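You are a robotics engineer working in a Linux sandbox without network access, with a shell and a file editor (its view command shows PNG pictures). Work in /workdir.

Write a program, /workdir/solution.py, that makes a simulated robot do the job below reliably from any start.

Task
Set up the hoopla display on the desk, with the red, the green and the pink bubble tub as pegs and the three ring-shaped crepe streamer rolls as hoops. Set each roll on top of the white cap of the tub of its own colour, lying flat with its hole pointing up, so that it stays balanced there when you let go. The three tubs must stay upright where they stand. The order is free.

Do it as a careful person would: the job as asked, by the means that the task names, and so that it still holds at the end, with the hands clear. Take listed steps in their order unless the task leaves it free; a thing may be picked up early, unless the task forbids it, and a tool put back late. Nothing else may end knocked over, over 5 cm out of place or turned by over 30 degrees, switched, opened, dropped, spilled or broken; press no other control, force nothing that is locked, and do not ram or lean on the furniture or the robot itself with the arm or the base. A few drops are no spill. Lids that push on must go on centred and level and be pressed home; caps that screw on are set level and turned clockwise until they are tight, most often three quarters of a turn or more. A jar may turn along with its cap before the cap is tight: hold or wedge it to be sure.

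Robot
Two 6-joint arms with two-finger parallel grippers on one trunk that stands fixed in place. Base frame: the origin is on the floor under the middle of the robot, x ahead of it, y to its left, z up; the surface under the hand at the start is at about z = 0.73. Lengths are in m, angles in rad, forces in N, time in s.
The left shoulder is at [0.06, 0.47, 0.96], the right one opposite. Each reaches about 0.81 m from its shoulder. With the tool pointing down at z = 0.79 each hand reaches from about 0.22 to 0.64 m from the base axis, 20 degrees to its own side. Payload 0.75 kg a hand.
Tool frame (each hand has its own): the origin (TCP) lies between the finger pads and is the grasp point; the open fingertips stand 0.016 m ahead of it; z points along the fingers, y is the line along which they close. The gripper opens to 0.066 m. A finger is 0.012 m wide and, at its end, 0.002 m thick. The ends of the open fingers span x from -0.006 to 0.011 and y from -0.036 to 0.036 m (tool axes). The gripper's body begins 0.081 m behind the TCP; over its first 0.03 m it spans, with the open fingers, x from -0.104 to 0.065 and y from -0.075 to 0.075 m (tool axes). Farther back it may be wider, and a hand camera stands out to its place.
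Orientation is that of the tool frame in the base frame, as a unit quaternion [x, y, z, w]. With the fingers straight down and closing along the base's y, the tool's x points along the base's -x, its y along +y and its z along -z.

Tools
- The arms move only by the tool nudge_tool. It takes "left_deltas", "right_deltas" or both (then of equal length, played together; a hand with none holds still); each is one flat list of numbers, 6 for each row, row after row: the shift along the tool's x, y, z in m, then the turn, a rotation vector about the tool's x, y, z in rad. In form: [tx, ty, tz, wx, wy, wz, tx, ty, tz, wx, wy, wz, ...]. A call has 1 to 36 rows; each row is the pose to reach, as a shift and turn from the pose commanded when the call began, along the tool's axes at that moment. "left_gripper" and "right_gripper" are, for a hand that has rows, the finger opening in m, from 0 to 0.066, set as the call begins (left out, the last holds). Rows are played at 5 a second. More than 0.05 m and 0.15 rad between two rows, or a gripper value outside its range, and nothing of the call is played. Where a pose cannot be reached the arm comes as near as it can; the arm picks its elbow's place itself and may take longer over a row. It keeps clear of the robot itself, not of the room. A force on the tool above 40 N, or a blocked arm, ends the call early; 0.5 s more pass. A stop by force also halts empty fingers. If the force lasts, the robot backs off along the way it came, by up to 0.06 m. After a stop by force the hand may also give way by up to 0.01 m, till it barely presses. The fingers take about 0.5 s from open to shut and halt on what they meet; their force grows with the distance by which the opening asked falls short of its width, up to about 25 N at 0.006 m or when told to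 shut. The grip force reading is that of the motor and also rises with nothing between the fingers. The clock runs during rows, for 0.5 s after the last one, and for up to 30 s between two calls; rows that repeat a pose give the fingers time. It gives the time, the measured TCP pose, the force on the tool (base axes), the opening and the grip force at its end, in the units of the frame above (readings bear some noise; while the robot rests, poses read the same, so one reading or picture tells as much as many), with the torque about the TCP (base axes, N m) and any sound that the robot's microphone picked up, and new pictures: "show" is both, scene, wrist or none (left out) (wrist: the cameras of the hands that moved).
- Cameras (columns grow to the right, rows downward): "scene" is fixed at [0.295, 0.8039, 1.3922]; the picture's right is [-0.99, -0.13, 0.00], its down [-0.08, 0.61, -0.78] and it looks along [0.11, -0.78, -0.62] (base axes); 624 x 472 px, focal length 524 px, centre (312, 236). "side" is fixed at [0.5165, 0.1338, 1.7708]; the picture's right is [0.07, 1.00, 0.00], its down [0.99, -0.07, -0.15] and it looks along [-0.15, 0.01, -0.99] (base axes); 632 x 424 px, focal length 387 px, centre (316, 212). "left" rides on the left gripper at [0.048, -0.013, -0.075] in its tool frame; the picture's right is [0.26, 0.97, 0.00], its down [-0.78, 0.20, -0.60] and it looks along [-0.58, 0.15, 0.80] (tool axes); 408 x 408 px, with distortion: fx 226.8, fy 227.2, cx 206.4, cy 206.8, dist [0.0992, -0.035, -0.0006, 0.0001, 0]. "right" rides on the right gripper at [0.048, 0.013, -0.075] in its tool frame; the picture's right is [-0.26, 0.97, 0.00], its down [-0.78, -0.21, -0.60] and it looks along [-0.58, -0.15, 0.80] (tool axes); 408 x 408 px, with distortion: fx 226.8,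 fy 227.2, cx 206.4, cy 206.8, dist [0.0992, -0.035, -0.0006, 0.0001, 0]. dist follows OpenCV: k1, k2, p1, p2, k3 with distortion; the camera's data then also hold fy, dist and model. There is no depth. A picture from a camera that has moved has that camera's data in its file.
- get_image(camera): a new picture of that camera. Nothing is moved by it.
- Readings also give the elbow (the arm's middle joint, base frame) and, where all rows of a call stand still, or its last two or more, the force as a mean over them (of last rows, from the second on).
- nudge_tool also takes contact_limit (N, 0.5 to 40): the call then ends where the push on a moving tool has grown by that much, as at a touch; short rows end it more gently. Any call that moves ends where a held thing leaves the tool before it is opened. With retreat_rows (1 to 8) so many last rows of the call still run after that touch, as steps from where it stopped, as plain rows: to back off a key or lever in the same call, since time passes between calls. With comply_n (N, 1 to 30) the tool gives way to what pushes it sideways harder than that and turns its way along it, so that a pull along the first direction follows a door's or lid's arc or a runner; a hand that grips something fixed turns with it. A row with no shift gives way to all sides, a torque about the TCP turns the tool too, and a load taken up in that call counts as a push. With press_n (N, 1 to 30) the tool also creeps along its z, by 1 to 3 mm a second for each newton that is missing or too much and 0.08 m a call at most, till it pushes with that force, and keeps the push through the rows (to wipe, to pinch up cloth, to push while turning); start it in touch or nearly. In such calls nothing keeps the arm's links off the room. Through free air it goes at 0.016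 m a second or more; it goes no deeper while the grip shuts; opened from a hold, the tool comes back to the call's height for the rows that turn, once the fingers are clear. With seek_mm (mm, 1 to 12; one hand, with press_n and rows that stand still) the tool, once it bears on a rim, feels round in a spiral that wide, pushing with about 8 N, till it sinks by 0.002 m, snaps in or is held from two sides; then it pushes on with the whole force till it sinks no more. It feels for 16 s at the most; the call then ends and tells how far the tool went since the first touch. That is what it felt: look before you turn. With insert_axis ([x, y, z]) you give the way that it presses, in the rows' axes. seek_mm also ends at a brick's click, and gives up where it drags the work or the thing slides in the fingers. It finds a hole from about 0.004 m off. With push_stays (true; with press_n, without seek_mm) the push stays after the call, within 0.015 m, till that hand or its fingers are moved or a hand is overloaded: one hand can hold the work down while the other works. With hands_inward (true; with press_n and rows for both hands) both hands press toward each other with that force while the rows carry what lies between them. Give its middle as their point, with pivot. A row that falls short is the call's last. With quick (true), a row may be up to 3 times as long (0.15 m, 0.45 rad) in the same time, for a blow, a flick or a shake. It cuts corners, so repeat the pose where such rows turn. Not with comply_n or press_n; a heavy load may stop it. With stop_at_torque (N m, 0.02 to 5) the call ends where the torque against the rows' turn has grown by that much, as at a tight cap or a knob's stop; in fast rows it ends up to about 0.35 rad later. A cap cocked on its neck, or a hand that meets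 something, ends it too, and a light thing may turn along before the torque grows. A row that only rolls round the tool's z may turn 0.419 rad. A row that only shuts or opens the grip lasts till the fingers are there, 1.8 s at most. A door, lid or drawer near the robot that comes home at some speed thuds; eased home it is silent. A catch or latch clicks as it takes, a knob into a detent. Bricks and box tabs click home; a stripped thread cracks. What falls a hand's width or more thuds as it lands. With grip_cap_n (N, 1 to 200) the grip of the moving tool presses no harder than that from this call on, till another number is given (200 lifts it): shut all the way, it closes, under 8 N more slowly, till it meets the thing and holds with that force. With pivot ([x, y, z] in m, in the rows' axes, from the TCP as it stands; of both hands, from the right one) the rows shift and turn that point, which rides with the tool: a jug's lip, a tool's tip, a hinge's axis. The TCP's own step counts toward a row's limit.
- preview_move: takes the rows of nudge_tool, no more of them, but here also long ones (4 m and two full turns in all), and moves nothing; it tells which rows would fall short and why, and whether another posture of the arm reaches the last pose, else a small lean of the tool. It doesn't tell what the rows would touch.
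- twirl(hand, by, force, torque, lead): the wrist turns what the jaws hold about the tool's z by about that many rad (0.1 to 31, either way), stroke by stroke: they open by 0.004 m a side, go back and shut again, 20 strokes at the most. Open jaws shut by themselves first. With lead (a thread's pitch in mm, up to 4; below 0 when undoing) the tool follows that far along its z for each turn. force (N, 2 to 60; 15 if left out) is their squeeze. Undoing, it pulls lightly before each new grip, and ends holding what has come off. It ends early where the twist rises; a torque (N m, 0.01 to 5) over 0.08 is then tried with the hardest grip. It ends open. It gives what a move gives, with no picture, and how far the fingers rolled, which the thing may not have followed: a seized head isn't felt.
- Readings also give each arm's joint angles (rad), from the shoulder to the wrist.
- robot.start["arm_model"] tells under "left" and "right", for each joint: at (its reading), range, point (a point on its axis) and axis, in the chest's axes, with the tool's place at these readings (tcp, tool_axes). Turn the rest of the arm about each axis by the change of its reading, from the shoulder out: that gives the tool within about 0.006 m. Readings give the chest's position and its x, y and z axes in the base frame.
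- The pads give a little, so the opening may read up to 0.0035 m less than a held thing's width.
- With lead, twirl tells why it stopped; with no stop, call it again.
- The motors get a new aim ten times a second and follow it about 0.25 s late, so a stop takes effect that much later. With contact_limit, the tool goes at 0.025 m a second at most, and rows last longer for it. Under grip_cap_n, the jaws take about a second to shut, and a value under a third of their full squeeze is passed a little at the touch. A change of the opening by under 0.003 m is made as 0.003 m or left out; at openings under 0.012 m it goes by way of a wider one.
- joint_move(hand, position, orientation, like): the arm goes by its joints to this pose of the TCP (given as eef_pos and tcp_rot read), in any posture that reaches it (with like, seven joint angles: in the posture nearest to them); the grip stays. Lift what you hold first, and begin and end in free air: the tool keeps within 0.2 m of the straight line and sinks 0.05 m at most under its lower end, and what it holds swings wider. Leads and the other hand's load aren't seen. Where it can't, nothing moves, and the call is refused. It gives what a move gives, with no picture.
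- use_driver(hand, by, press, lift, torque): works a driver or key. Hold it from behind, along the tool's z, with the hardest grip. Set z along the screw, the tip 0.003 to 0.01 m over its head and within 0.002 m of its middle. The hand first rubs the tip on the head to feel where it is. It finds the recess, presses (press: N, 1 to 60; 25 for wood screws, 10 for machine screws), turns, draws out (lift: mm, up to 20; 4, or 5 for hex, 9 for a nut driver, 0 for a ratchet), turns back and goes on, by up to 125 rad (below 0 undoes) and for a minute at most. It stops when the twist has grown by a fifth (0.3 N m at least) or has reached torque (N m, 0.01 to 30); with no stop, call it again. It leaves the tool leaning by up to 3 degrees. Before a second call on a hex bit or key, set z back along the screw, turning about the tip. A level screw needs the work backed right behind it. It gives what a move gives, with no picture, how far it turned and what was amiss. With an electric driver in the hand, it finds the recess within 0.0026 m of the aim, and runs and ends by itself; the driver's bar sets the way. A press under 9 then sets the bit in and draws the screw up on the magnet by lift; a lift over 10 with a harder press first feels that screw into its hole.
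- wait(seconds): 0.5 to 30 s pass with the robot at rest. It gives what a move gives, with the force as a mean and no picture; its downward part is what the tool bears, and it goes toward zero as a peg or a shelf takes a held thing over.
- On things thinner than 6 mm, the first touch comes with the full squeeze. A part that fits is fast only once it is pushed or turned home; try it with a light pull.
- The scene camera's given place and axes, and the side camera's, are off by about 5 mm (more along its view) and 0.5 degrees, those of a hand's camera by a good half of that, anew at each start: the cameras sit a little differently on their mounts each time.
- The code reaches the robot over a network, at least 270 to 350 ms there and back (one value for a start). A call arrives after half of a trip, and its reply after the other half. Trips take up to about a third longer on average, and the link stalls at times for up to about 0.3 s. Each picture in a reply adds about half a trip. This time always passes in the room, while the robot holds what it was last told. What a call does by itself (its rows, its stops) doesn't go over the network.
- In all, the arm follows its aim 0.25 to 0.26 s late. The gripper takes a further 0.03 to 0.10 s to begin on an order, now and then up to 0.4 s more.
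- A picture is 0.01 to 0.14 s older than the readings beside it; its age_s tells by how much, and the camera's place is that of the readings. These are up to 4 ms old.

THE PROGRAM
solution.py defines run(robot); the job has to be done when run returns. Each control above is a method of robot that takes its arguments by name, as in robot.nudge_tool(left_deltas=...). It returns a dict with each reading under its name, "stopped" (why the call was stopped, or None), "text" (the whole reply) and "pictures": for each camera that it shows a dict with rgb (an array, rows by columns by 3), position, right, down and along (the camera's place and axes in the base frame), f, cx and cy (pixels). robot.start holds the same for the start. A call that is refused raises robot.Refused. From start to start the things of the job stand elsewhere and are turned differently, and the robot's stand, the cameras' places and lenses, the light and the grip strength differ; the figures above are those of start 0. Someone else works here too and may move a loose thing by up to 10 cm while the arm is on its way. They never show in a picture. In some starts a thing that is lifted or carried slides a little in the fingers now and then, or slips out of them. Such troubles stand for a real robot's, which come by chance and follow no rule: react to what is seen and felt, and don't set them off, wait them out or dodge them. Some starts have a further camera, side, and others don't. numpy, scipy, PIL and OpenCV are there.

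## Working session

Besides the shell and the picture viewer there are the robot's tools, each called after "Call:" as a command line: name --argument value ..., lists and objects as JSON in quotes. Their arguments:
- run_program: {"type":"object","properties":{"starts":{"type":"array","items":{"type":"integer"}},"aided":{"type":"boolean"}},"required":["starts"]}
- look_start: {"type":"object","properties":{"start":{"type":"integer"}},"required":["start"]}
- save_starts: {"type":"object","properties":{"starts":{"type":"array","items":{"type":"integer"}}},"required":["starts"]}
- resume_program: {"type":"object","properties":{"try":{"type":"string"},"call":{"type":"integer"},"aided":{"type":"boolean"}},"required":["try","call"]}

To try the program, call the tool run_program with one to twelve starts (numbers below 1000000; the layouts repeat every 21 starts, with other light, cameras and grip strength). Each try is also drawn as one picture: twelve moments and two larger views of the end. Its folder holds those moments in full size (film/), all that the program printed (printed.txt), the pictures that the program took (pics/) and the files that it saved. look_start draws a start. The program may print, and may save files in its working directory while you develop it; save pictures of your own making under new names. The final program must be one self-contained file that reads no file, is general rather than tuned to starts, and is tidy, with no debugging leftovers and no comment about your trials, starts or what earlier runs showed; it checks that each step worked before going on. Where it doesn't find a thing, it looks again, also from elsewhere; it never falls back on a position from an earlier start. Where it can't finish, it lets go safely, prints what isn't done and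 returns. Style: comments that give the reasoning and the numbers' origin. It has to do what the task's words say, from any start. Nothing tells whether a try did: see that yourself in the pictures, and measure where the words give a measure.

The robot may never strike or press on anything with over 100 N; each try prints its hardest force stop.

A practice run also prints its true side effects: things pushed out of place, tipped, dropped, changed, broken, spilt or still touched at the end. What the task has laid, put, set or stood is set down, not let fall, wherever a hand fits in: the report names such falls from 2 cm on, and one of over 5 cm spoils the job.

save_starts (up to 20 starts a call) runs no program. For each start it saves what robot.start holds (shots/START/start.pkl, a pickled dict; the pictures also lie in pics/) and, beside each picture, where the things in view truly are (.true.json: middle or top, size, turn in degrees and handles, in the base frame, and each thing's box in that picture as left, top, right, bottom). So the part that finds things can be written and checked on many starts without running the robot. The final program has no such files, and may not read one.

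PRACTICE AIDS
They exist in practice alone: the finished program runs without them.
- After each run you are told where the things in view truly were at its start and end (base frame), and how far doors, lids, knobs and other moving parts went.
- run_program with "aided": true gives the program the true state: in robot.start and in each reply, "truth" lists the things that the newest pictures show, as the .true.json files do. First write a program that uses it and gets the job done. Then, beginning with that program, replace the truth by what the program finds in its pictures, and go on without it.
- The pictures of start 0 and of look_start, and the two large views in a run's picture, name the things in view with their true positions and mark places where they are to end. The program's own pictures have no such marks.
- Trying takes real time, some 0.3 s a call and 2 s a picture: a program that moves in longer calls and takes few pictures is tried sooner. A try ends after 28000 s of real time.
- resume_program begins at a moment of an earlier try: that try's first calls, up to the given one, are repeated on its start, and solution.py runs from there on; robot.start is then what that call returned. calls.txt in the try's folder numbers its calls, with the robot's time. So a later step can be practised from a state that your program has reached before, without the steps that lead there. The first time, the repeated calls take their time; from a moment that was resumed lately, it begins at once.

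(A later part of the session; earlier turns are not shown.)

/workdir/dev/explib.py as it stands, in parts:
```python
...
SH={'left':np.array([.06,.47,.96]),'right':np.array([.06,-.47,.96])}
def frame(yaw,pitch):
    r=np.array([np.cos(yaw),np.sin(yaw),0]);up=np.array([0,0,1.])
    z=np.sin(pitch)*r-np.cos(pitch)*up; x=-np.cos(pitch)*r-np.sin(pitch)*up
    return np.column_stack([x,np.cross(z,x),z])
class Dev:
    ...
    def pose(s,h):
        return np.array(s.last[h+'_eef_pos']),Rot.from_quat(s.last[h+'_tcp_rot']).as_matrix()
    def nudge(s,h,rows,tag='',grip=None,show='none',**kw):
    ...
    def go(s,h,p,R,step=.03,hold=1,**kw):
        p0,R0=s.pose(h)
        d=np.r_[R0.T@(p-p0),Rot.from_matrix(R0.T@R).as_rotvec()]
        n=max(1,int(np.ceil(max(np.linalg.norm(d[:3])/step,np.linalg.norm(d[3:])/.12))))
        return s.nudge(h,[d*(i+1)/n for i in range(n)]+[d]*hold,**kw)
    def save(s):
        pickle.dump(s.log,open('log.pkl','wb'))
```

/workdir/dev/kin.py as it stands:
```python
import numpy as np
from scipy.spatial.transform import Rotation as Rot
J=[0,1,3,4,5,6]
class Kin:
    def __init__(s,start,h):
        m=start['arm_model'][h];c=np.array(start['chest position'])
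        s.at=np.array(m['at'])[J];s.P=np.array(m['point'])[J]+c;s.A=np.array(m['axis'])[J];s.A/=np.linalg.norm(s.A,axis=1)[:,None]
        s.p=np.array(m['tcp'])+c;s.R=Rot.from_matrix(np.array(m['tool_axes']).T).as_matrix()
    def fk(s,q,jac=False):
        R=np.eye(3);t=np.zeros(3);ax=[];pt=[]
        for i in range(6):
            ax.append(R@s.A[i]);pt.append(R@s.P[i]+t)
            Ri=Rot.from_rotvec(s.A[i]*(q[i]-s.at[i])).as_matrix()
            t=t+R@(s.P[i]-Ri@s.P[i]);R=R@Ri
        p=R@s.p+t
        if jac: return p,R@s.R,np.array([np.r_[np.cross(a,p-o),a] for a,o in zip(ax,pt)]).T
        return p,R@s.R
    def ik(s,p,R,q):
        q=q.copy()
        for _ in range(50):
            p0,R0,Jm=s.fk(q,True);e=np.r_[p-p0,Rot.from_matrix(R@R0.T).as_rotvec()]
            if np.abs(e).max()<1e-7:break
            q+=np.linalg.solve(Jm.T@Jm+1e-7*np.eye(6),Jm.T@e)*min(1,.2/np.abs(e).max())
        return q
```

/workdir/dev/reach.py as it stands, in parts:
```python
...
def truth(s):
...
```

View /workdir/m.png

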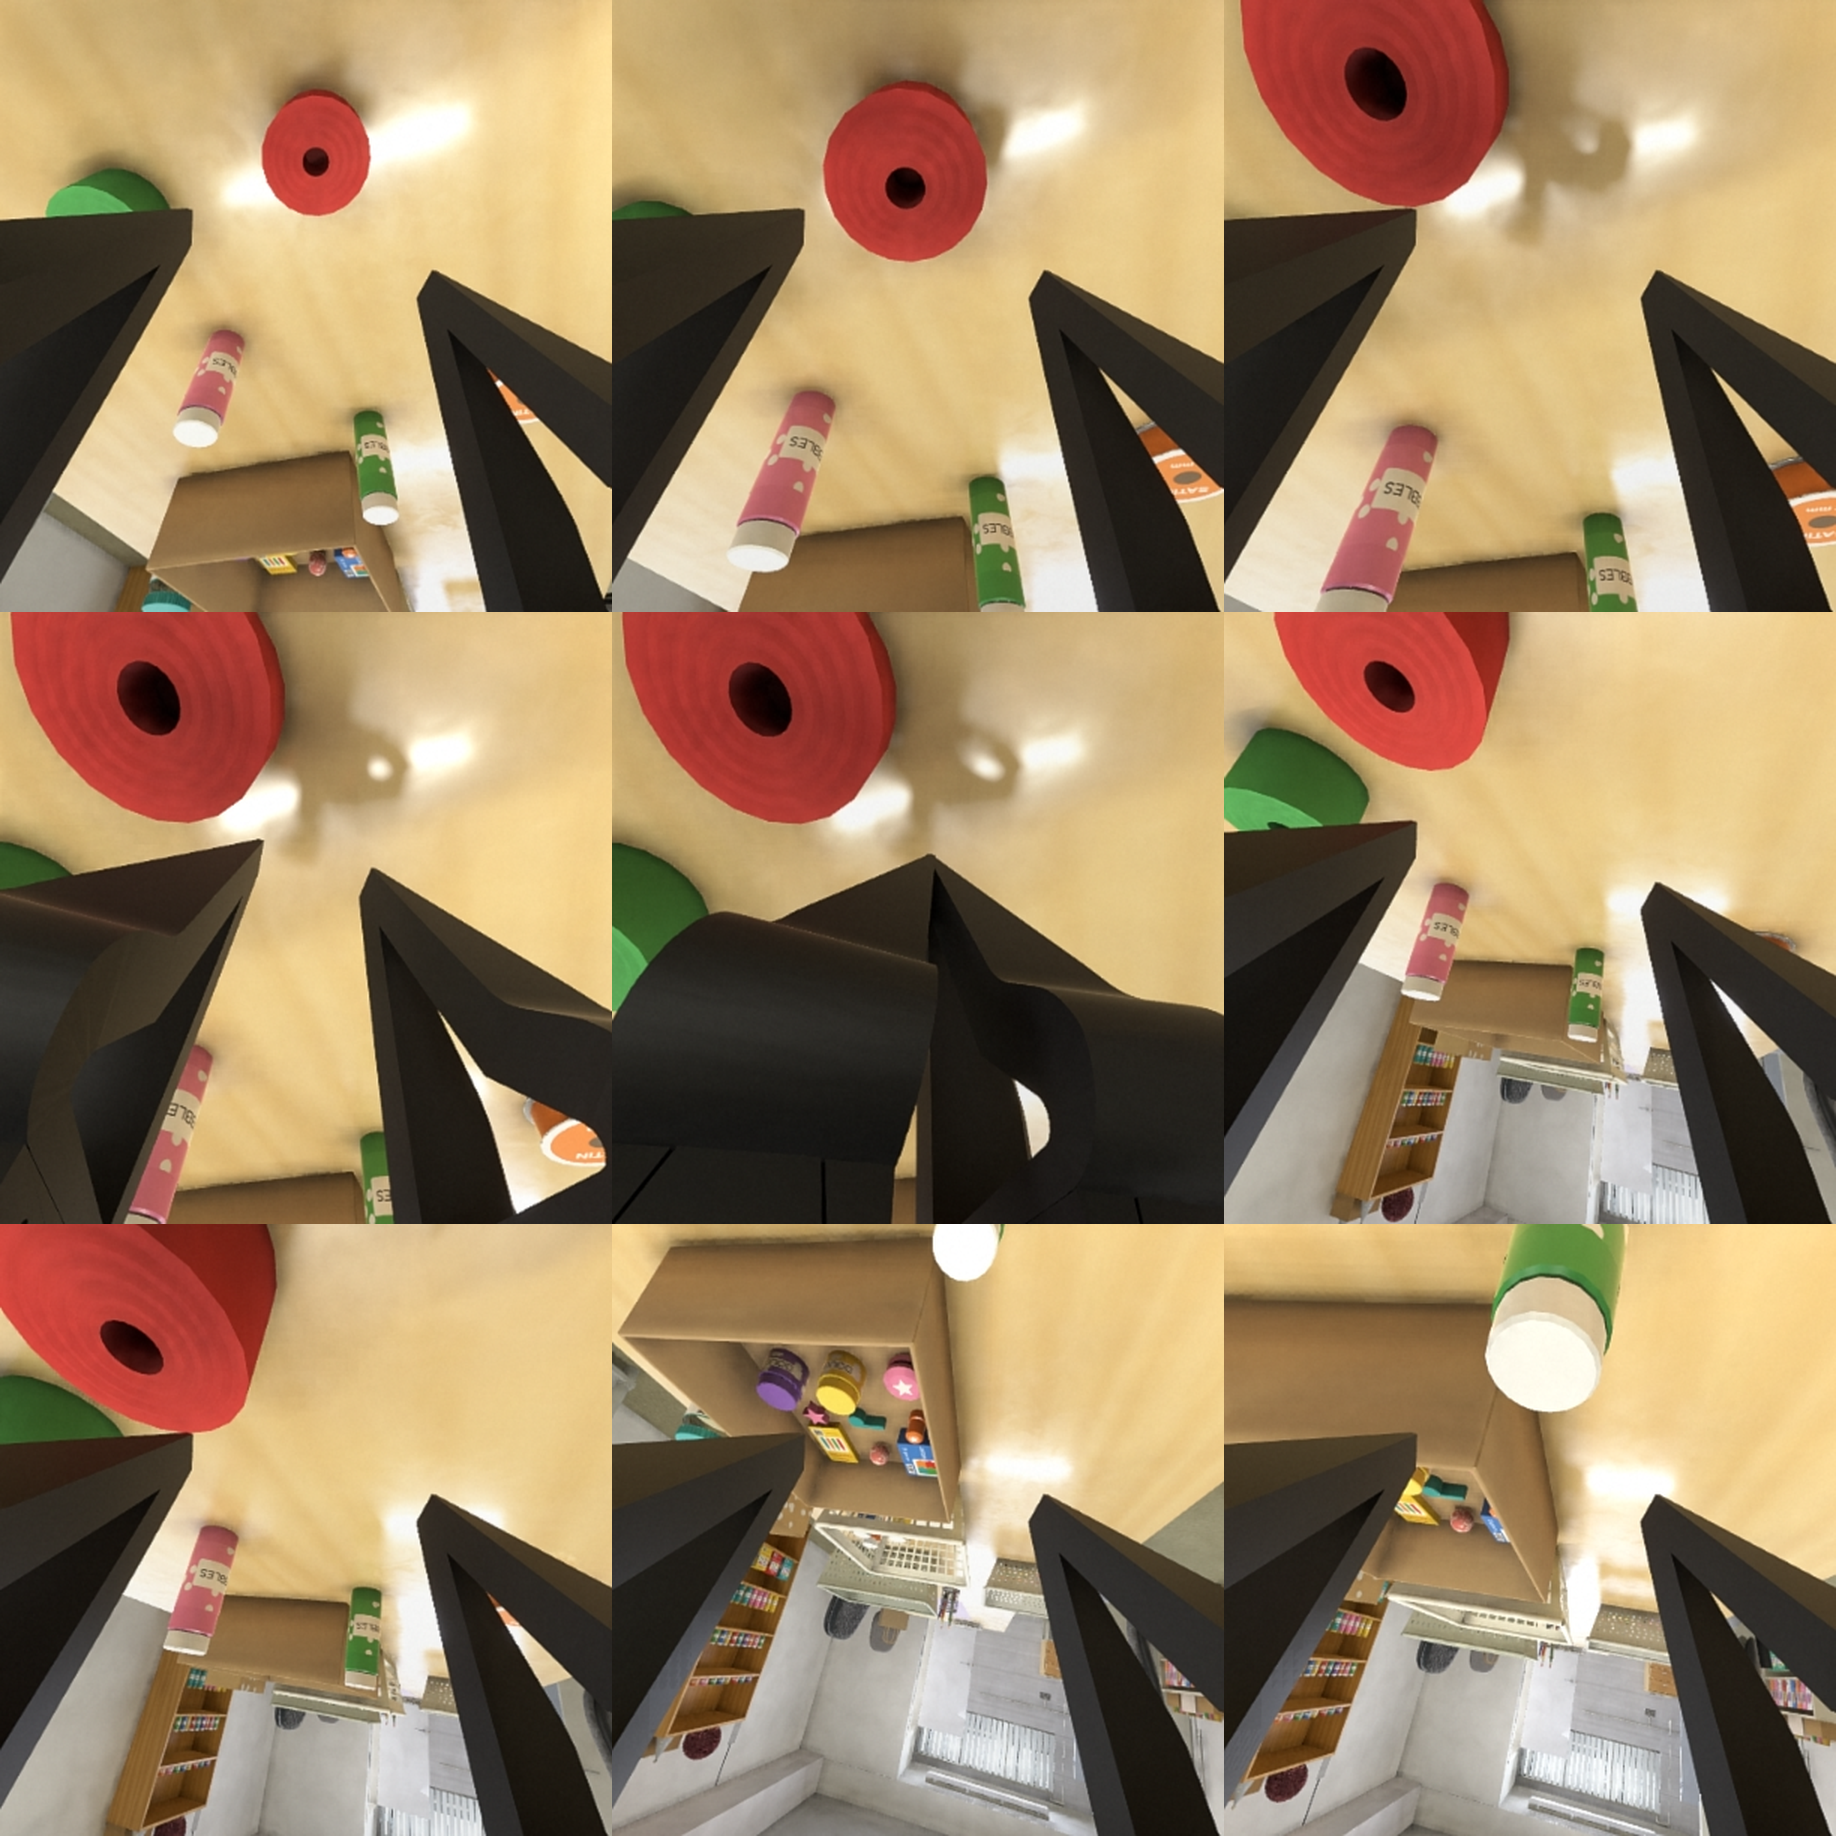

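```bash
cd /workdir; cat > dev/colstat.py <<'E'
import sys;sys.path.insert(0,'/workdir/dev')
from reach import *
from PIL import ImageDraw
# crops of every thing in every camera
for kind in('roll','tub'):
  im=Image.new('RGB',(21*84,9*84))
  for s in range(21):
    d,o=truth(s)
    for ci,c in enumerate(('red','green','pink')):
      for k,cams in enumerate((['scene'],['side'],['left','right'])):
        for cam in cams:
          p=d['pictures'][cam]
          X=np.r_[o[kind,c],.765 if kind=='roll' else .785]-p['position']
          z=X@p['along']
          if z<.05: continue
          u=X@p['right']/z*p['f']+p['cx'];v=X@p['down']/z*p['f']+p['cy'];w=.06/z*p['f']
          if 10<u<p['rgb'].shape[1]-10 and 10<v<p['rgb'].shape[0]-10:
            im.paste(Image.fromarray(p['rgb']).crop((int(u-w),int(v-w),int(u+w),int(v+w))).resize((84,84),Image.LANCZOS),(s*84,(ci*3+k)*84))
  im.save(f'm_{kind}.png')
a=Image.open('m_roll.png');b=Image.open('m_tub.png');im=Image.new('RGB',(21*84,18*84));im.paste(a,(0,0));im.paste(b,(0,9*84));im.save('m.png')
E
python3 dev/colstat.py
```

```text
(no output)
```

View /workdir/m.png

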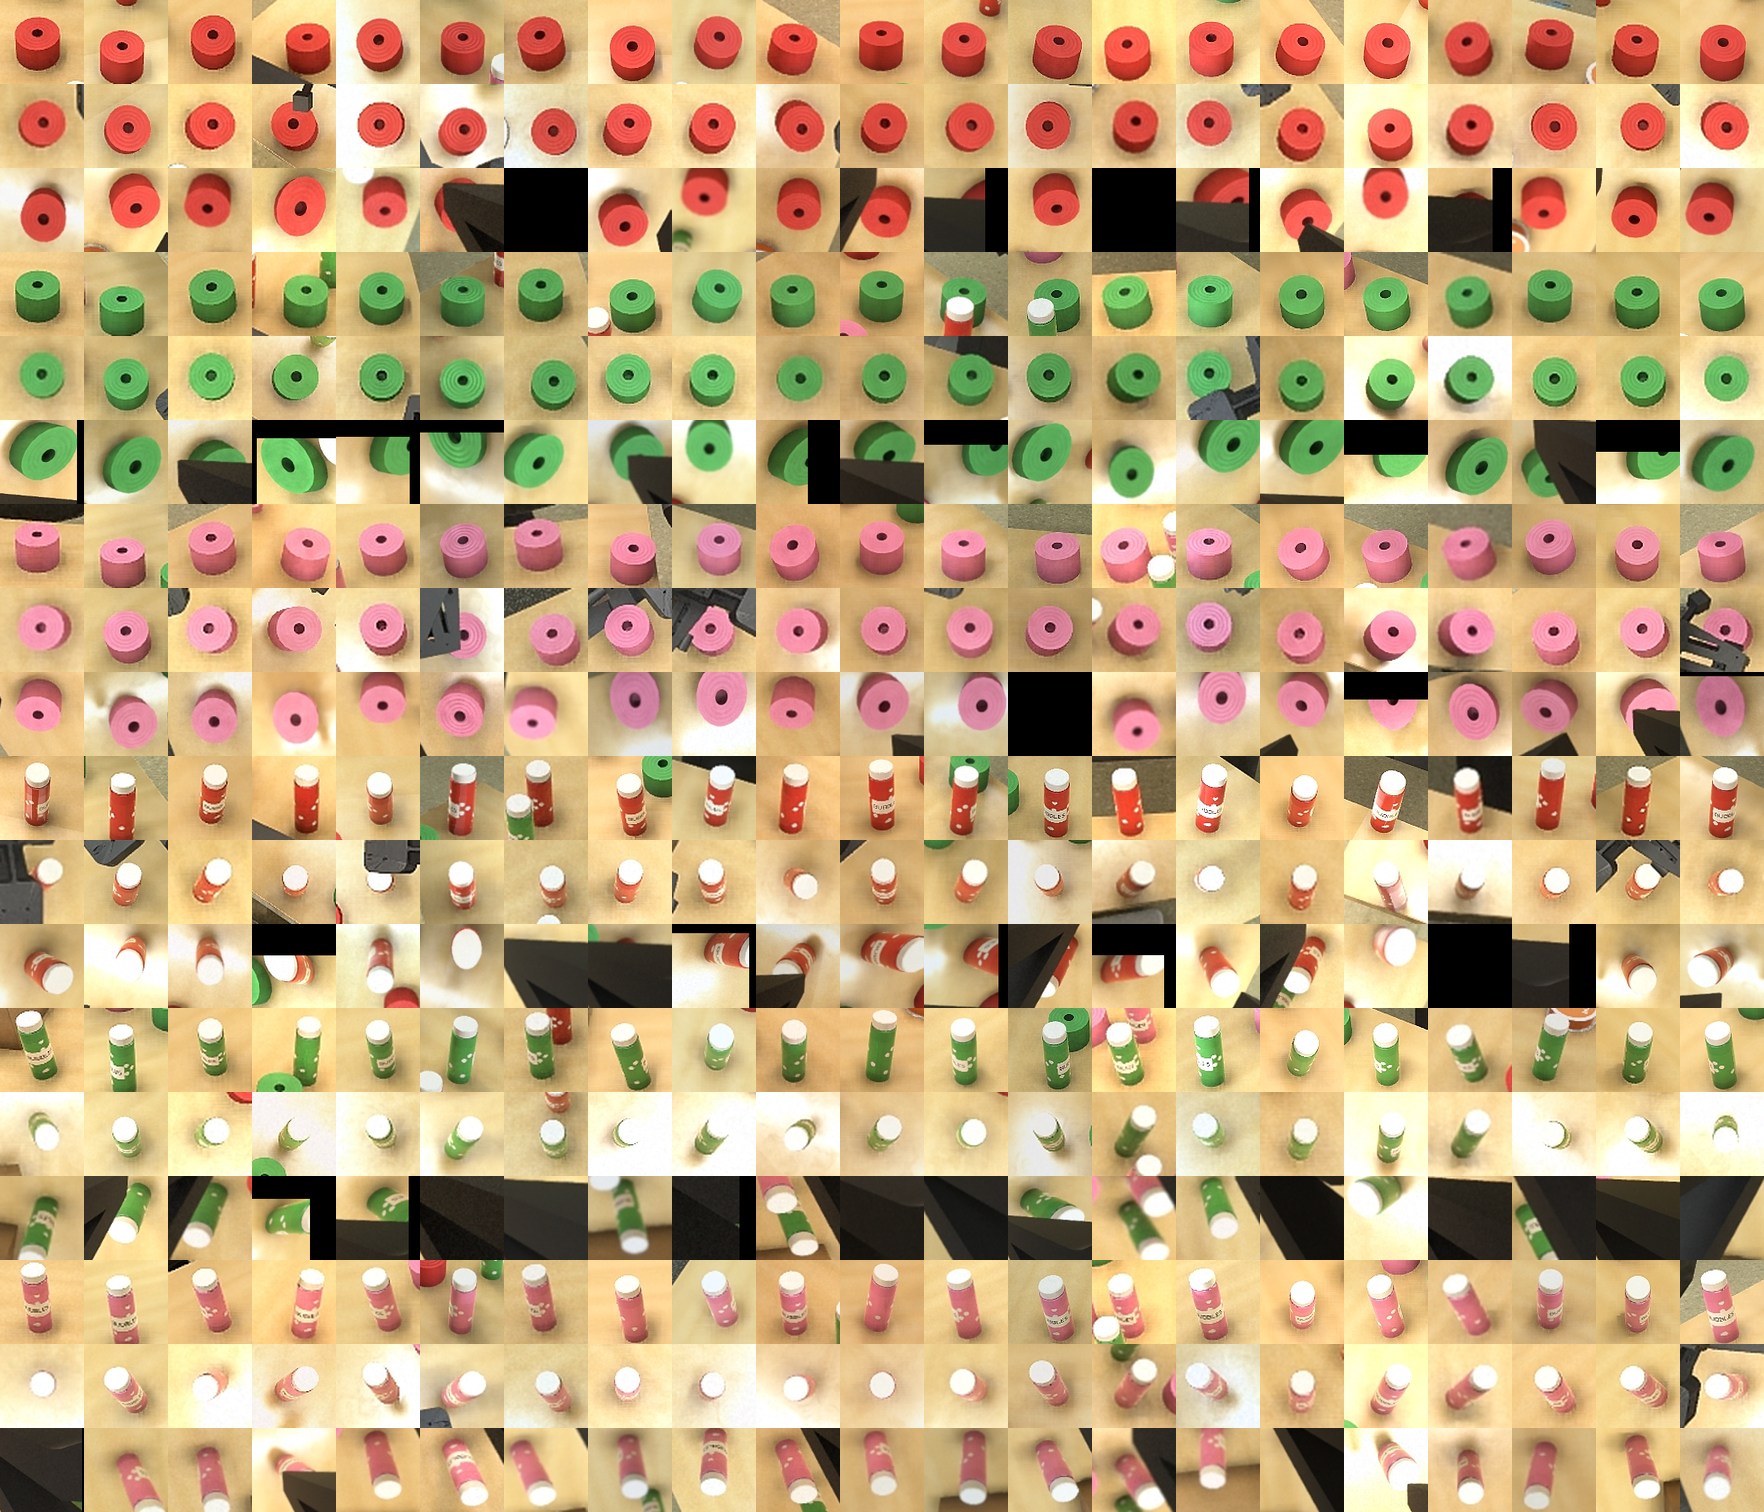

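```bash
cd /workdir; cat dev/explib.py > solution.py; cat >> solution.py <<'E'
def run(robot):
    D=Dev(robot)
    try:
        body(D,robot,'left',[.401,.093],[.701,.217],35)
        body(D,robot,'left',[.398,.245],[.328,.385],10)
    finally: D.save()
def near(D,p,name='crepe'):
    ts=[t for t in D.last['truth'] if name in t['name']]
    t=min(ts,key=lambda t:np.linalg.norm(np.array(t['centre'][:2])-p[:2]))
    print('      truth',t['centre'],t['tilt'],t['yaw'])
    return np.array(t['centre'])
def body(D,robot,h,roll,tub,pitch):
    roll=np.r_[roll,.752];tub=np.r_[tub,.835]
    def fr(p):
        v=p-SH[h];yaw=np.arctan2(v[1],v[0]);return frame(yaw,np.radians(pitch)),np.array([np.cos(yaw),np.sin(yaw),0])
    R,r=fr(roll)
    D.go(h,roll+[0,0,.2]-r*.03,R,tag='hi',show='both')
    for z in(.12,.07,.05,.05):
        roll=near(D,roll);R,r=fr(roll)
        D.go(h,roll+[0,0,z]-r*.04,R,tag='hover',show='both')
    roll=near(D,roll);R,r=fr(roll)
    D.go(h,roll+[0,0,.008]-r*.04,R,tag='down',show='wrist',step=.01);near(D,roll)
    D.go(h,roll+[0,0,.008]-r*.02,R,tag='in1',show='wrist',step=.006);near(D,roll)
    D.go(h,roll+[0,0,.008]-r*.005,R,tag='in2',show='wrist',step=.006);near(D,roll)
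    D.nudge(h,[np.zeros(6)]*4,grip=0.0,tag='shut',show='both');near(D,roll)
    D.go(h,roll+[0,0,.05],R,tag='lift',show='both',step=.01);near(D,roll)
    D.go(h,roll+[0,0,.2],R,tag='lift',show='both',step=.02);near(D,roll)
    side=np.cross([0,0,1],fr(tub)[1])
    R,r=fr(tub+side*.065)
    D.go(h,tub+side*.065+[0,0,.11],R,tag='carry',show='both');near(D,tub)
    D.go(h,tub+side*.065+[0,0,.06],R,tag='beside',show='both');near(D,tub)
    R,r=fr(tub)
    D.go(h,tub+[0,0,.055]-r*.005,R,tag='over',show='both',step=.015);c=near(D,tub)
    for i in range(6):
        p,_=D.pose(h);c=near(D,tub)
        gap=c[2]-.022-.835
        d=np.r_[(tub-c)[:2]*(gap>.005),-max(min(gap*.6,.01),.002)]
        D.nudge(h,[np.r_[R.T@d,0,0,0]]*2,tag='lower',show='wrist');near(D,tub);near(D,tub,'tub')
    D.nudge(h,[np.zeros(6)]*3,grip=0.066,tag='open',show='both');near(D,tub);near(D,tub,'tub')
    for i in range(4):
        D.nudge(h,[np.r_[R.T@(np.array([0,0,.015])-r*.008)*k,0,0,0] for k in(.33,.66,1,1)],tag='up',show='wrist');near(D,tub);near(D,tub,'tub')
    D.go(h,tub+[0,0,.17]-r*.08,R,tag='away',show='both');near(D,tub)
E
```

```text
(no output)
```

Call:
run_program --starts '[0]' --aided true

```text
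start 0: the program ran to its end; ended at 102 s after 52 calls; force stops 0; side effects: none; picture: runs/004_start0/film.png
truly, at the start (base frame, m): crepe streamer roll middle [0.398, 0.245, 0.752], turned 22.0 degrees; bubble tub middle [0.328, 0.385, 0.782], turned -93.0 degrees; crepe streamer roll middle [0.401, 0.093, 0.752], turned 45.0 degrees; bubble tub middle [0.701, 0.217, 0.782], turned -141.0 degrees; crepe streamer roll middle [0.49, -0.157, 0.752], turned -45.0 degrees; bubble tub middle [0.544, 0.106, 0.782], turned -176.0 degrees
truly, at the end (base frame, m): crepe streamer roll middle [0.329, 0.384, 0.857], turned 40.0 degrees; bubble tub middle [0.325, 0.389, 0.782], turned -91.0 degrees; crepe streamer roll middle [0.713, 0.221, 0.857], turned 84.0 degrees; bubble tub middle [0.701, 0.217, 0.782], turned -141.0 degrees; crepe streamer roll middle [0.49, -0.157, 0.752], turned -45.0 degrees; bubble tub middle [0.544, 0.106, 0.782], turned -176.0 degrees
.    ] got [0.1899 0.0934 0.8805] [ 1.967  -0.3118 -0.1759] p [0.3215 0.386  0.8673] F [0.7, -2.5, 7.6] op 0.0542 21.8 None
      truth [0.328, 0.385, 0.858] 1 40.0
      truth [0.325, 0.389, 0.782] 0 -91.0
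      truth [0.328, 0.385, 0.858] 1 40.0
 45 lower      t=87.8 cmd [ 0.3473 -0.      1.9696  0.      0.      0.    ] got [-0.3841  0.1857  1.0854] [-0.3118 -1.9668  0.028 ] p [0.3221 0.386  0.8663] F [-1.4, -1.5, 10.2] op 0.0542 21.9 None
      truth [0.329, 0.385, 0.857] 1 40.0
      truth [0.325, 0.389, 0.783] 0 -91.0
      truth [0.329, 0.385, 0.857] 1 40.0
 46 lower      t=89.2 cmd [ 0.3473 -0.      1.9696  0.      0.      0.    ] got [-2.1776 -0.0162  0.3971] [ -1.8435 -11.9827   0.4799] p [0.3242 0.3853 0.8663] F [-1.5, 1.7, 15.6] op 0.0542 21.9 None
      truth [0.331, 0.384, 0.857] 1 40.0
      truth [0.326, 0.389, 0.783] 1 -91.0
 47 open       t=91.8 cmd [0. 0. 0. 0. 0. 0.] got [-0.2341 -0.3492 -0.057 ] [ 8.0535 -1.2199  1.2059] p [0.3243 0.3849 0.8664] F [0.6, -2.6, 0.6] op 0.0661 0.0 None
      truth [0.329, 0.384, 0.857] 0 40.0
      truth [0.325, 0.389, 0.782] 0 -91.0
 48 up         t=93.7 cmd [  5.2737   0.     -16.1613   0.       0.       0.    ] got [ 9.8879  0.7479 -7.2416] [-7.6032 33.5726 -7.9272] p [0.314  0.3891 0.8716] F [12.9, -3.1, -6.2] op 0.0661 0.0 None
      truth [0.329, 0.384, 0.857] 0 40.0
      truth [0.325, 0.389, 0.782] 0 -91.0
 49 up         t=95.6 cmd [  5.2737   0.     -16.1613   0.       0.       0.    ] got [  5.3884  -0.1706 -15.6584] [ 1.9699 -0.306  -0.158 ] p [0.3065 0.3913 0.8862] F [9.6, -3.9, -5.9] op 0.0661 0.0 None
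      truth [0.329, 0.384, 0.857] 0 40.0
      truth [0.325, 0.389, 0.782] 0 -91.0
 50 up         t=97.5 cmd [  5.2737   0.     -16.1613   0.       0.       0.    ] got [  6.1339  -0.2221 -15.5784] [-1.9699  0.306   0.158 ] p [0.2983 0.3937 0.9006] F [8.7, -2.5, -6.5] op 0.0661 0.0 None
      truth [0.329, 0.384, 0.857] 0 40.0
      truth [0.325, 0.389, 0.782] 0 -91.0
 51 up         t=99.3 cmd [  5.2737   0.     -16.1613   0.       0.       0.    ] got [  8.0613  -0.2622 -15.3807] [ 0.9182  5.9113 -0.072 ] p [0.2883 0.3966 0.9145] F [4.7, -0.9, -9.9] op 0.0661 0.0 None
      truth [0.329, 0.384, 0.857] 0 40.0
      truth [0.325, 0.389, 0.782] 0 -91.0
 52 away       t=101.2 cmd [ 24.3057   0.8678 -95.3599  -0.5586 -20.4639  -1.0206] got [ 27.5675   1.1662 -96.4737] [ -3.0379 -19.8647   0.5463] p [0.2486 0.4105 1.0056] F [3.6, 0.9, -8.8] op 0.0661 0.0 None
      truth [0.329, 0.384, 0.857] 0 40.0
```

```bash
cd /workdir; cat > dev/showlog.py <<'E'
import pickle,sys,numpy as np
from PIL import Image,ImageDraw
run=sys.argv[1];cam=sys.argv[2];idx=[int(a) for a in sys.argv[3:]]
log=pickle.load(open(run+'/log.pkl','rb'))
n=len(idx);cols=4;W=460
im=Image.new('RGB',(W*cols,W*((n+cols-1)//cols)))
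for i,k in enumerate(idx):
    tag,r=log[k];p=r['pictures'].get(cam)
    if p is None: continue
    a=Image.fromarray(p['rgb']);a=a.resize((W,W*a.height//a.width),Image.LANCZOS);ImageDraw.Draw(a).text((4,4),f'{k} {tag}',fill=(0,0,255))
    im.paste(a,((i%cols)*W,(i//cols)*W))
im.save('/workdir/m.png')
E
python3 - <<'E'
import re
L=open('runs/004_start0/printed.txt').read().split('\n')
out=''
for l in L:
    if 'truth' in l: out+=' |'+l.replace('truth','').strip()
    else:
        m=re.match(r'\s*(\d+ \w+).* p (\[.*?\]) F (\[.*?\]) op (.*)',l)
        if m: out+='\n'+' '.join(m.groups())
print(out)
E
python3 dev/showlog.py runs/004_start0 left 1 3 6 8 9 11 13 14 20 24 27 32 35 38 39 40
```

```text
1 hi [0.3821 0.1171 0.9592] [1.2, -1.8, 5.9] 0.0661 0.0 None |[0.401, 0.093, 0.752] 0 45.0
2 hover [0.3741 0.121  0.8696] [2.1, -1.9, 6.1] 0.0661 0.1 None |[0.401, 0.093, 0.752] 0 45.0
3 hover [0.3734 0.1212 0.8227] [1.8, -3.0, 7.2] 0.0661 0.1 None |[0.401, 0.093, 0.752] 0 45.0
4 hover [0.3741 0.1246 0.7995] [-3.0, 3.3, 6.4] 0.0661 0.0 None |[0.401, 0.093, 0.752] 0 45.0
5 hover [0.3752 0.1221 0.8011] [2.8, -2.3, 1.8] 0.0661 0.1 None |[0.401, 0.093, 0.752] 0 45.0
6 down [0.3722 0.1212 0.7625] [-0.2, 0.0, 6.9] 0.0661 0.0 None |[0.401, 0.093, 0.752] 0 45.0
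7 in1 [0.3861 0.1092 0.7579] [-9.3, 8.4, 4.9] 0.0661 0.0 None |[0.406, 0.092, 0.752] 0 49.0
8 in2 [0.3991 0.0989 0.7604] [-8.5, 9.1, 5.7] 0.0661 0.0 None |[0.41, 0.092, 0.752] 0 55.0
9 shut [0.4002 0.0978 0.7611] [-5.8, 5.2, 4.7] 0.0533 23.5 None |[0.412, 0.092, 0.752] 0 54.0
10 lift [0.395  0.0972 0.7828] [0.0, -2.5, -11.3] 0.0533 24.2 None |[0.408, 0.092, 0.773] 1 53.0
11 lift [0.4012 0.094  0.9516] [4.6, -4.2, -5.4] 0.0529 22.8 None |[0.415, 0.087, 0.942] 1 57.0
12 carry [0.7233 0.271  0.9631] [-30.4, 8.3, -5.6] 0.0529 22.7 None |[0.74, 0.269, 0.954] 3 88.0
13 beside [0.7264 0.2771 0.8973] [5.3, -1.2, 5.9] 0.0529 22.6 None |[0.743, 0.276, 0.888] 2 89.0
14 over [0.6968 0.2279 0.8672] [30.6, -11.3, -0.4] 0.0529 22.8 None |[0.713, 0.226, 0.857] 2 84.0 |[0.713, 0.226, 0.857] 2 84.0
15 lower [0.6958 0.2253 0.8672] [22.1, -8.3, -1.2] 0.0529 22.4 None |[0.712, 0.223, 0.857] 2 84.0 |[0.701, 0.217, 0.782] 0 -141.0 |[0.712, 0.223, 0.857] 2 84.0
16 lower [0.696  0.2251 0.8672] [14.1, -5.5, 0.2] 0.0529 22.8 None |[0.712, 0.223, 0.857] 2 84.0 |[0.701, 0.217, 0.783] 0 -141.0 |[0.712, 0.223, 0.857] 2 84.0
17 lower [0.6966 0.2244 0.867 ] [27.2, -9.9, 1.3] 0.0529 23.0 None |[0.713, 0.222, 0.857] 2 84.0 |[0.701, 0.217, 0.783] 0 -141.0 |[0.713, 0.222, 0.857] 2 84.0
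18 lower [0.6965 0.2243 0.8671] [14.9, -5.2, 0.7] 0.0529 22.2 None |[0.713, 0.222, 0.857] 2 84.0 |[0.701, 0.217, 0.783] 0 -141.0 |[0.713, 0.222, 0.857] 2 84.0
19 lower [0.6968 0.2241 0.8671] [17.0, -5.5, 1.2] 0.0529 23.2 None |[0.713, 0.222, 0.857] 2 84.0 |[0.701, 0.217, 0.782] 0 -141.0 |[0.713, 0.222, 0.857] 2 84.0
20 lower [0.6974 0.224  0.867 ] [17.7, -6.5, 2.5] 0.0529 22.7 None |[0.714, 0.222, 0.857] 2 84.0 |[0.701, 0.217, 0.783] 0 -141.0
21 open [0.6965 0.2243 0.8644] [17.2, -5.9, 1.4] 0.0659 0.0 None |[0.713, 0.221, 0.857] 0 84.0 |[0.701, 0.217, 0.782] 0 -141.0
22 up [0.6892 0.2266 0.8654] [28.5, -11.4, -4.3] 0.0659 0.0 None |[0.713, 0.221, 0.857] 0 84.0 |[0.701, 0.217, 0.782] 0 -141.0
23 up [0.6805 0.2302 0.88  ] [28.8, -11.1, -1.8] 0.0659 0.1 None |[0.713, 0.221, 0.857] 0 84.0 |[0.701, 0.217, 0.782] 0 -141.0
24 up [0.6752 0.2319 0.8964] [25.1, -9.9, -3.8] 0.0659 0.1 None |[0.713, 0.221, 0.857] 0 84.0 |[0.701, 0.217, 0.782] 0 -141.0
25 up [0.6675 0.2344 0.9125] [24.2, -7.8, -2.4] 0.0659 0.2 None |[0.713, 0.221, 0.857] 0 84.0 |[0.701, 0.217, 0.782] 0 -141.0
26 away [0.6294 0.2478 1.0086] [21.1, -8.5, 0.4] 0.0659 0.1 None |[0.713, 0.221, 0.857] 0 84.0
27 hi [0.3719 0.2608 0.9571] [13.1, -7.2, -1.7] 0.0659 0.2 None |[0.398, 0.245, 0.752] 0 22.0
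28 hover [0.3645 0.264  0.8848] [0.4, -2.4, 6.2] 0.0659 0.1 None |[0.398, 0.245, 0.752] 0 22.0
29 hover [0.3649 0.2672 0.8206] [1.6, -2.3, 6.3] 0.0659 0.1 None |[0.381, 0.291, 0.752] 0 26.0
30 hover [0.3422 0.3129 0.7937] [9.6, -6.5, -5.8] 0.0659 0.1 None |[0.38, 0.294, 0.752] 0 26.0
31 hover [0.3444 0.3141 0.8015] [10.2, -7.4, -6.7] 0.0659 0.0 None |[0.38, 0.294, 0.752] 0 26.0
32 down [0.3503 0.3101 0.771 ] [1.2, -3.5, 7.3] 0.0659 0.1 None |[0.38, 0.294, 0.752] 0 26.0
33 in1 [0.3597 0.3075 0.7571] [-8.4, 6.0, 4.7] 0.0659 0.0 None |[0.38, 0.294, 0.752] 0 26.0
34 in2 [0.3756 0.2967 0.7606] [-9.6, 6.2, 4.3] 0.0659 0.0 None |[0.382, 0.295, 0.752] 0 29.0
35 shut [0.3757 0.2962 0.7605] [-4.2, 2.4, 6.5] 0.0544 21.7 None |[0.382, 0.297, 0.752] 0 30.0
36 lift [0.3751 0.2959 0.7881] [-1.2, 1.0, -11.5] 0.0544 22.2 None |[0.381, 0.296, 0.779] 1 29.0
37 lift [0.3779 0.2942 0.9506] [0.3, -1.7, -9.5] 0.0544 21.8 None |[0.384, 0.292, 0.942] 1 28.0
38 carry [0.3514 0.445  0.9516] [12.0, -2.2, -0.1] 0.0544 22.2 None |[0.359, 0.443, 0.942] 2 53.0
39 beside [0.3479 0.4477 0.9004] [1.4, 2.4, 6.7] 0.0544 21.5 None |[0.355, 0.447, 0.891] 2 54.0
40 over [0.3234 0.3876 0.8876] [6.3, -0.6, 2.7] 0.0544 22.5 None |[0.33, 0.386, 0.878] 1 40.0 |[0.33, 0.386, 0.878] 1 40.0
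41 lower [0.3221 0.3857 0.8807] [1.6, 1.1, 7.0] 0.0544 22.0 None |[0.328, 0.384, 0.871] 1 40.0 |[0.325, 0.389, 0.782] 0 -91.0 |[0.328, 0.384, 0.871] 1 40.0
42 lower [0.3211 0.3862 0.8722] [0.3, -1.7, 6.2] 0.0542 21.4 None |[0.328, 0.385, 0.863] 1 40.0 |[0.325, 0.389, 0.782] 0 -91.0 |[0.328, 0.385, 0.863] 1 40.0
43 lower [0.3215 0.3859 0.8682] [0.2, -2.0, 7.5] 0.0542 22.3 None |[0.328, 0.385, 0.859] 1 40.0 |[0.325, 0.389, 0.782] 0 -91.0 |[0.328, 0.385, 0.859] 1 40.0
44 lower [0.3215 0.386  0.8673] [0.7, -2.5, 7.6] 0.0542 21.8 None |[0.328, 0.385, 0.858] 1 40.0 |[0.325, 0.389, 0.782] 0 -91.0 |[0.328, 0.385, 0.858] 1 40.0
45 lower [0.3221 0.386  0.8663] [-1.4, -1.5, 10.2] 0.0542 21.9 None |[0.329, 0.385, 0.857] 1 40.0 |[0.325, 0.389, 0.783] 0 -91.0 |[0.329, 0.385, 0.857] 1 40.0
46 lower [0.3242 0.3853 0.8663] [-1.5, 1.7, 15.6] 0.0542 21.9 None |[0.331, 0.384, 0.857] 1 40.0 |[0.326, 0.389, 0.783] 1 -91.0
47 open [0.3243 0.3849 0.8664] [0.6, -2.6, 0.6] 0.0661 0.0 None |[0.329, 0.384, 0.857] 0 40.0 |[0.325, 0.389, 0.782] 0 -91.0
48 up [0.314  0.3891 0.8716] [12.9, -3.1, -6.2] 0.0661 0.0 None |[0.329, 0.384, 0.857] 0 40.0 |[0.325, 0.389, 0.782] 0 -91.0
49 up [0.3065 0.3913 0.8862] [9.6, -3.9, -5.9] 0.0661 0.0 None |[0.329, 0.384, 0.857] 0 40.0 |[0.325, 0.389, 0.782] 0 -91.0
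50 up [0.2983 0.3937 0.9006] [8.7, -2.5, -6.5] 0.0661 0.0 None |[0.329, 0.384, 0.857] 0 40.0 |[0.325, 0.389, 0.782] 0 -91.0
51 up [0.2883 0.3966 0.9145] [4.7, -0.9, -9.9] 0.0661 0.0 None |[0.329, 0.384, 0.857] 0 40.0 |[0.325, 0.389, 0.782] 0 -91.0
52 away [0.2486 0.4105 1.0056] [3.6, 0.9, -8.8] 0.0661 0.0 None |[0.329, 0.384, 0.857] 0 40.0
```

View /workdir/m.png

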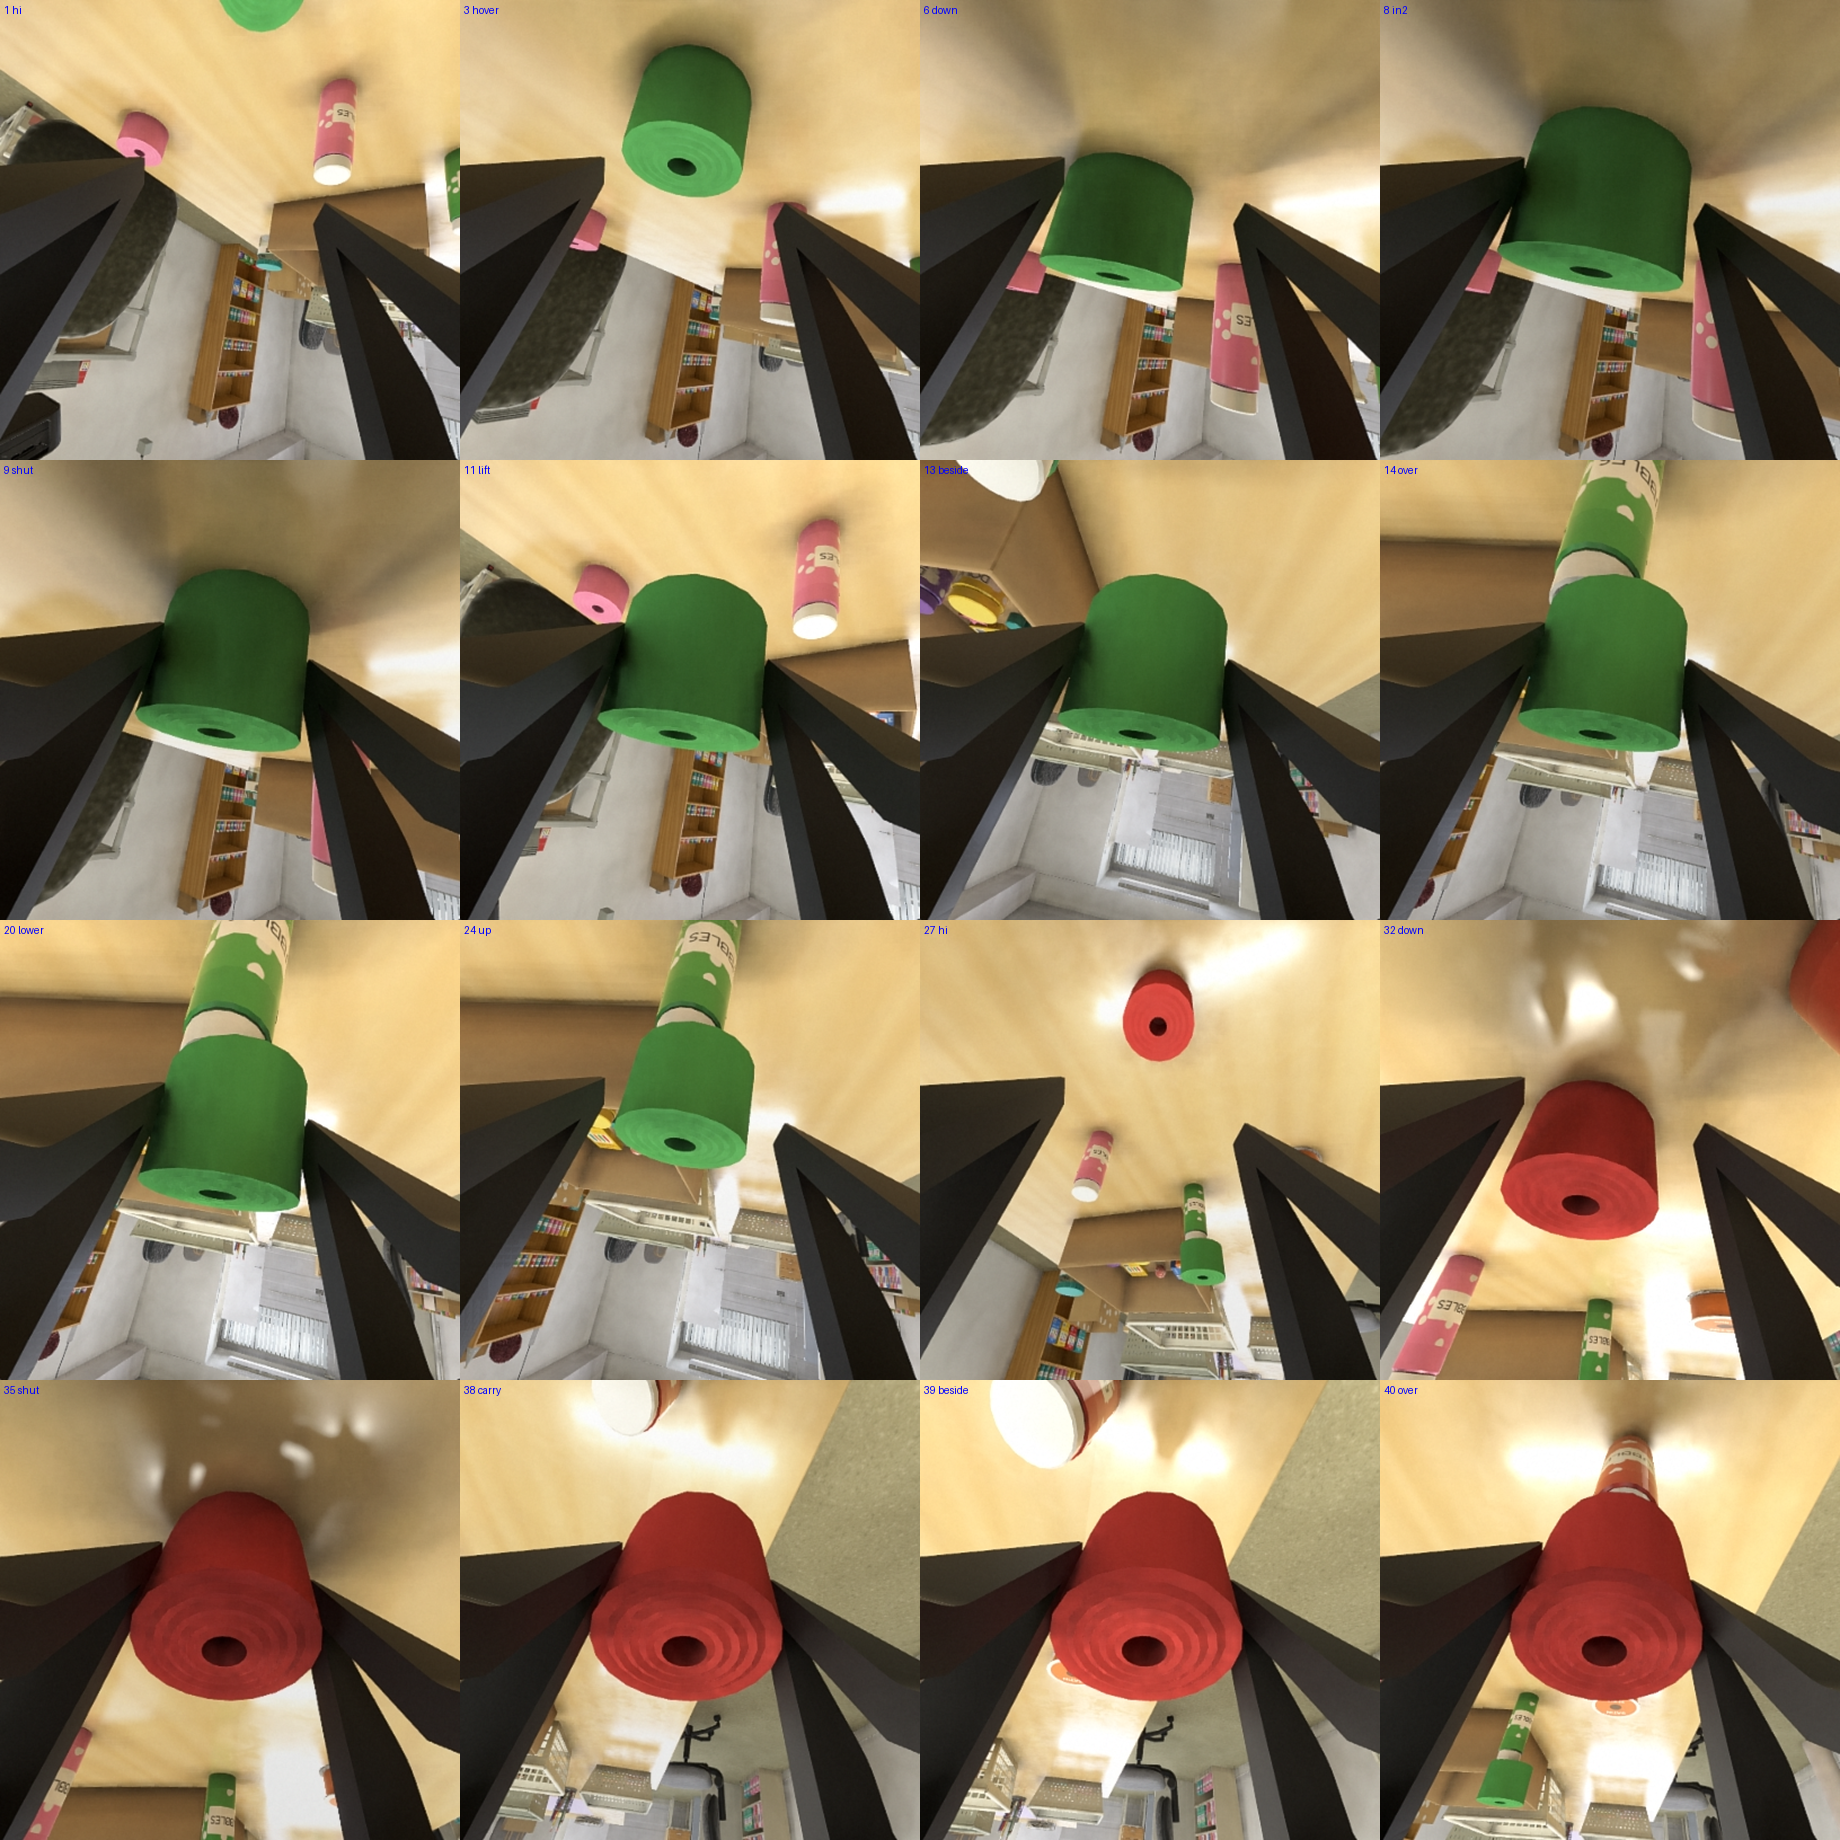

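```bash
cd /workdir; cat dev/explib.py dev/kin.py > solution.py; cat >> solution.py <<'E'
def run(robot):
    D=Dev(robot);rec=[]
    try:
        for h in('left','right'): body(D,robot,h,rec)
    finally:
        pickle.dump((robot.start,rec),open('rec.pkl','wb'))
def body(D,robot,h,rec):
    K=Kin(robot.start,h);sg=1 if h=='left' else -1
    st={'p':np.array(robot.start[h+'_eef_pos']),'R':Rot.from_quat(robot.start[h+'_tcp_rot']).as_matrix()}
    st['q']=K.ik(st['p'],st['R'],K.at.copy())
    def goq(q,tag,show='none'):
        q0=st['q'];p1,R1=K.fk(q)
        n=max(1,int(np.ceil(max(np.linalg.norm(p1-st['p'])/.025,np.abs(q-q0).max()/.06))))
        rows=[]
        for i in list(range(1,n+1))+[n]:
            p,R=K.fk(q0+(q-q0)*i/n);rows+=list(st['R'].T@(p-st['p']))+list(Rot.from_matrix(st['R'].T@R).as_rotvec())
        r=robot.nudge_tool(**{h+'_deltas':[float(v) for v in rows]},show=show)
        st.update(p=p1,R=R1,q=q.copy());rec.append((h,tag,q.copy(),r))
        print(h,tag,(q*1000).round(),((np.array(r[h+'_joint angles'])[J]-q)*1000).round(1),r[h+'_wrist_force'],r['stopped'],r['text'].count('short'))
    for d,z,pitch in((.33,1.0,10),(.45,.99,30),(.55,.98,30),(.62,.98,35),(.69,.98,38)):
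        yaw=-sg*.25
        p=SH[h]+d*np.array([np.cos(yaw),np.sin(yaw),0]);p[2]=z
        q=K.ik(p,frame(yaw,np.radians(pitch)),st['q'])
        goq(q,'base','wrist')
        for s in([1,-1,1,1,-1,1],[-1,1,-1,-1,1,-1],[1,-1,-1,1,1,1],[-1,1,1,-1,-1,-1]):
            goq(q+np.array(s)*np.array([.02,.04,.04,.03,.03,.03]),'osc','wrist' if d in(.45,.69) else 'none')
            if s[1]==1 and s[2]==1:goq(st['q'],'rest')
    p=SH[h]+[.27,0,.1];goq(K.ik(p,frame(0,0),st['q']),'park')
E
```

```text
(no output)
```

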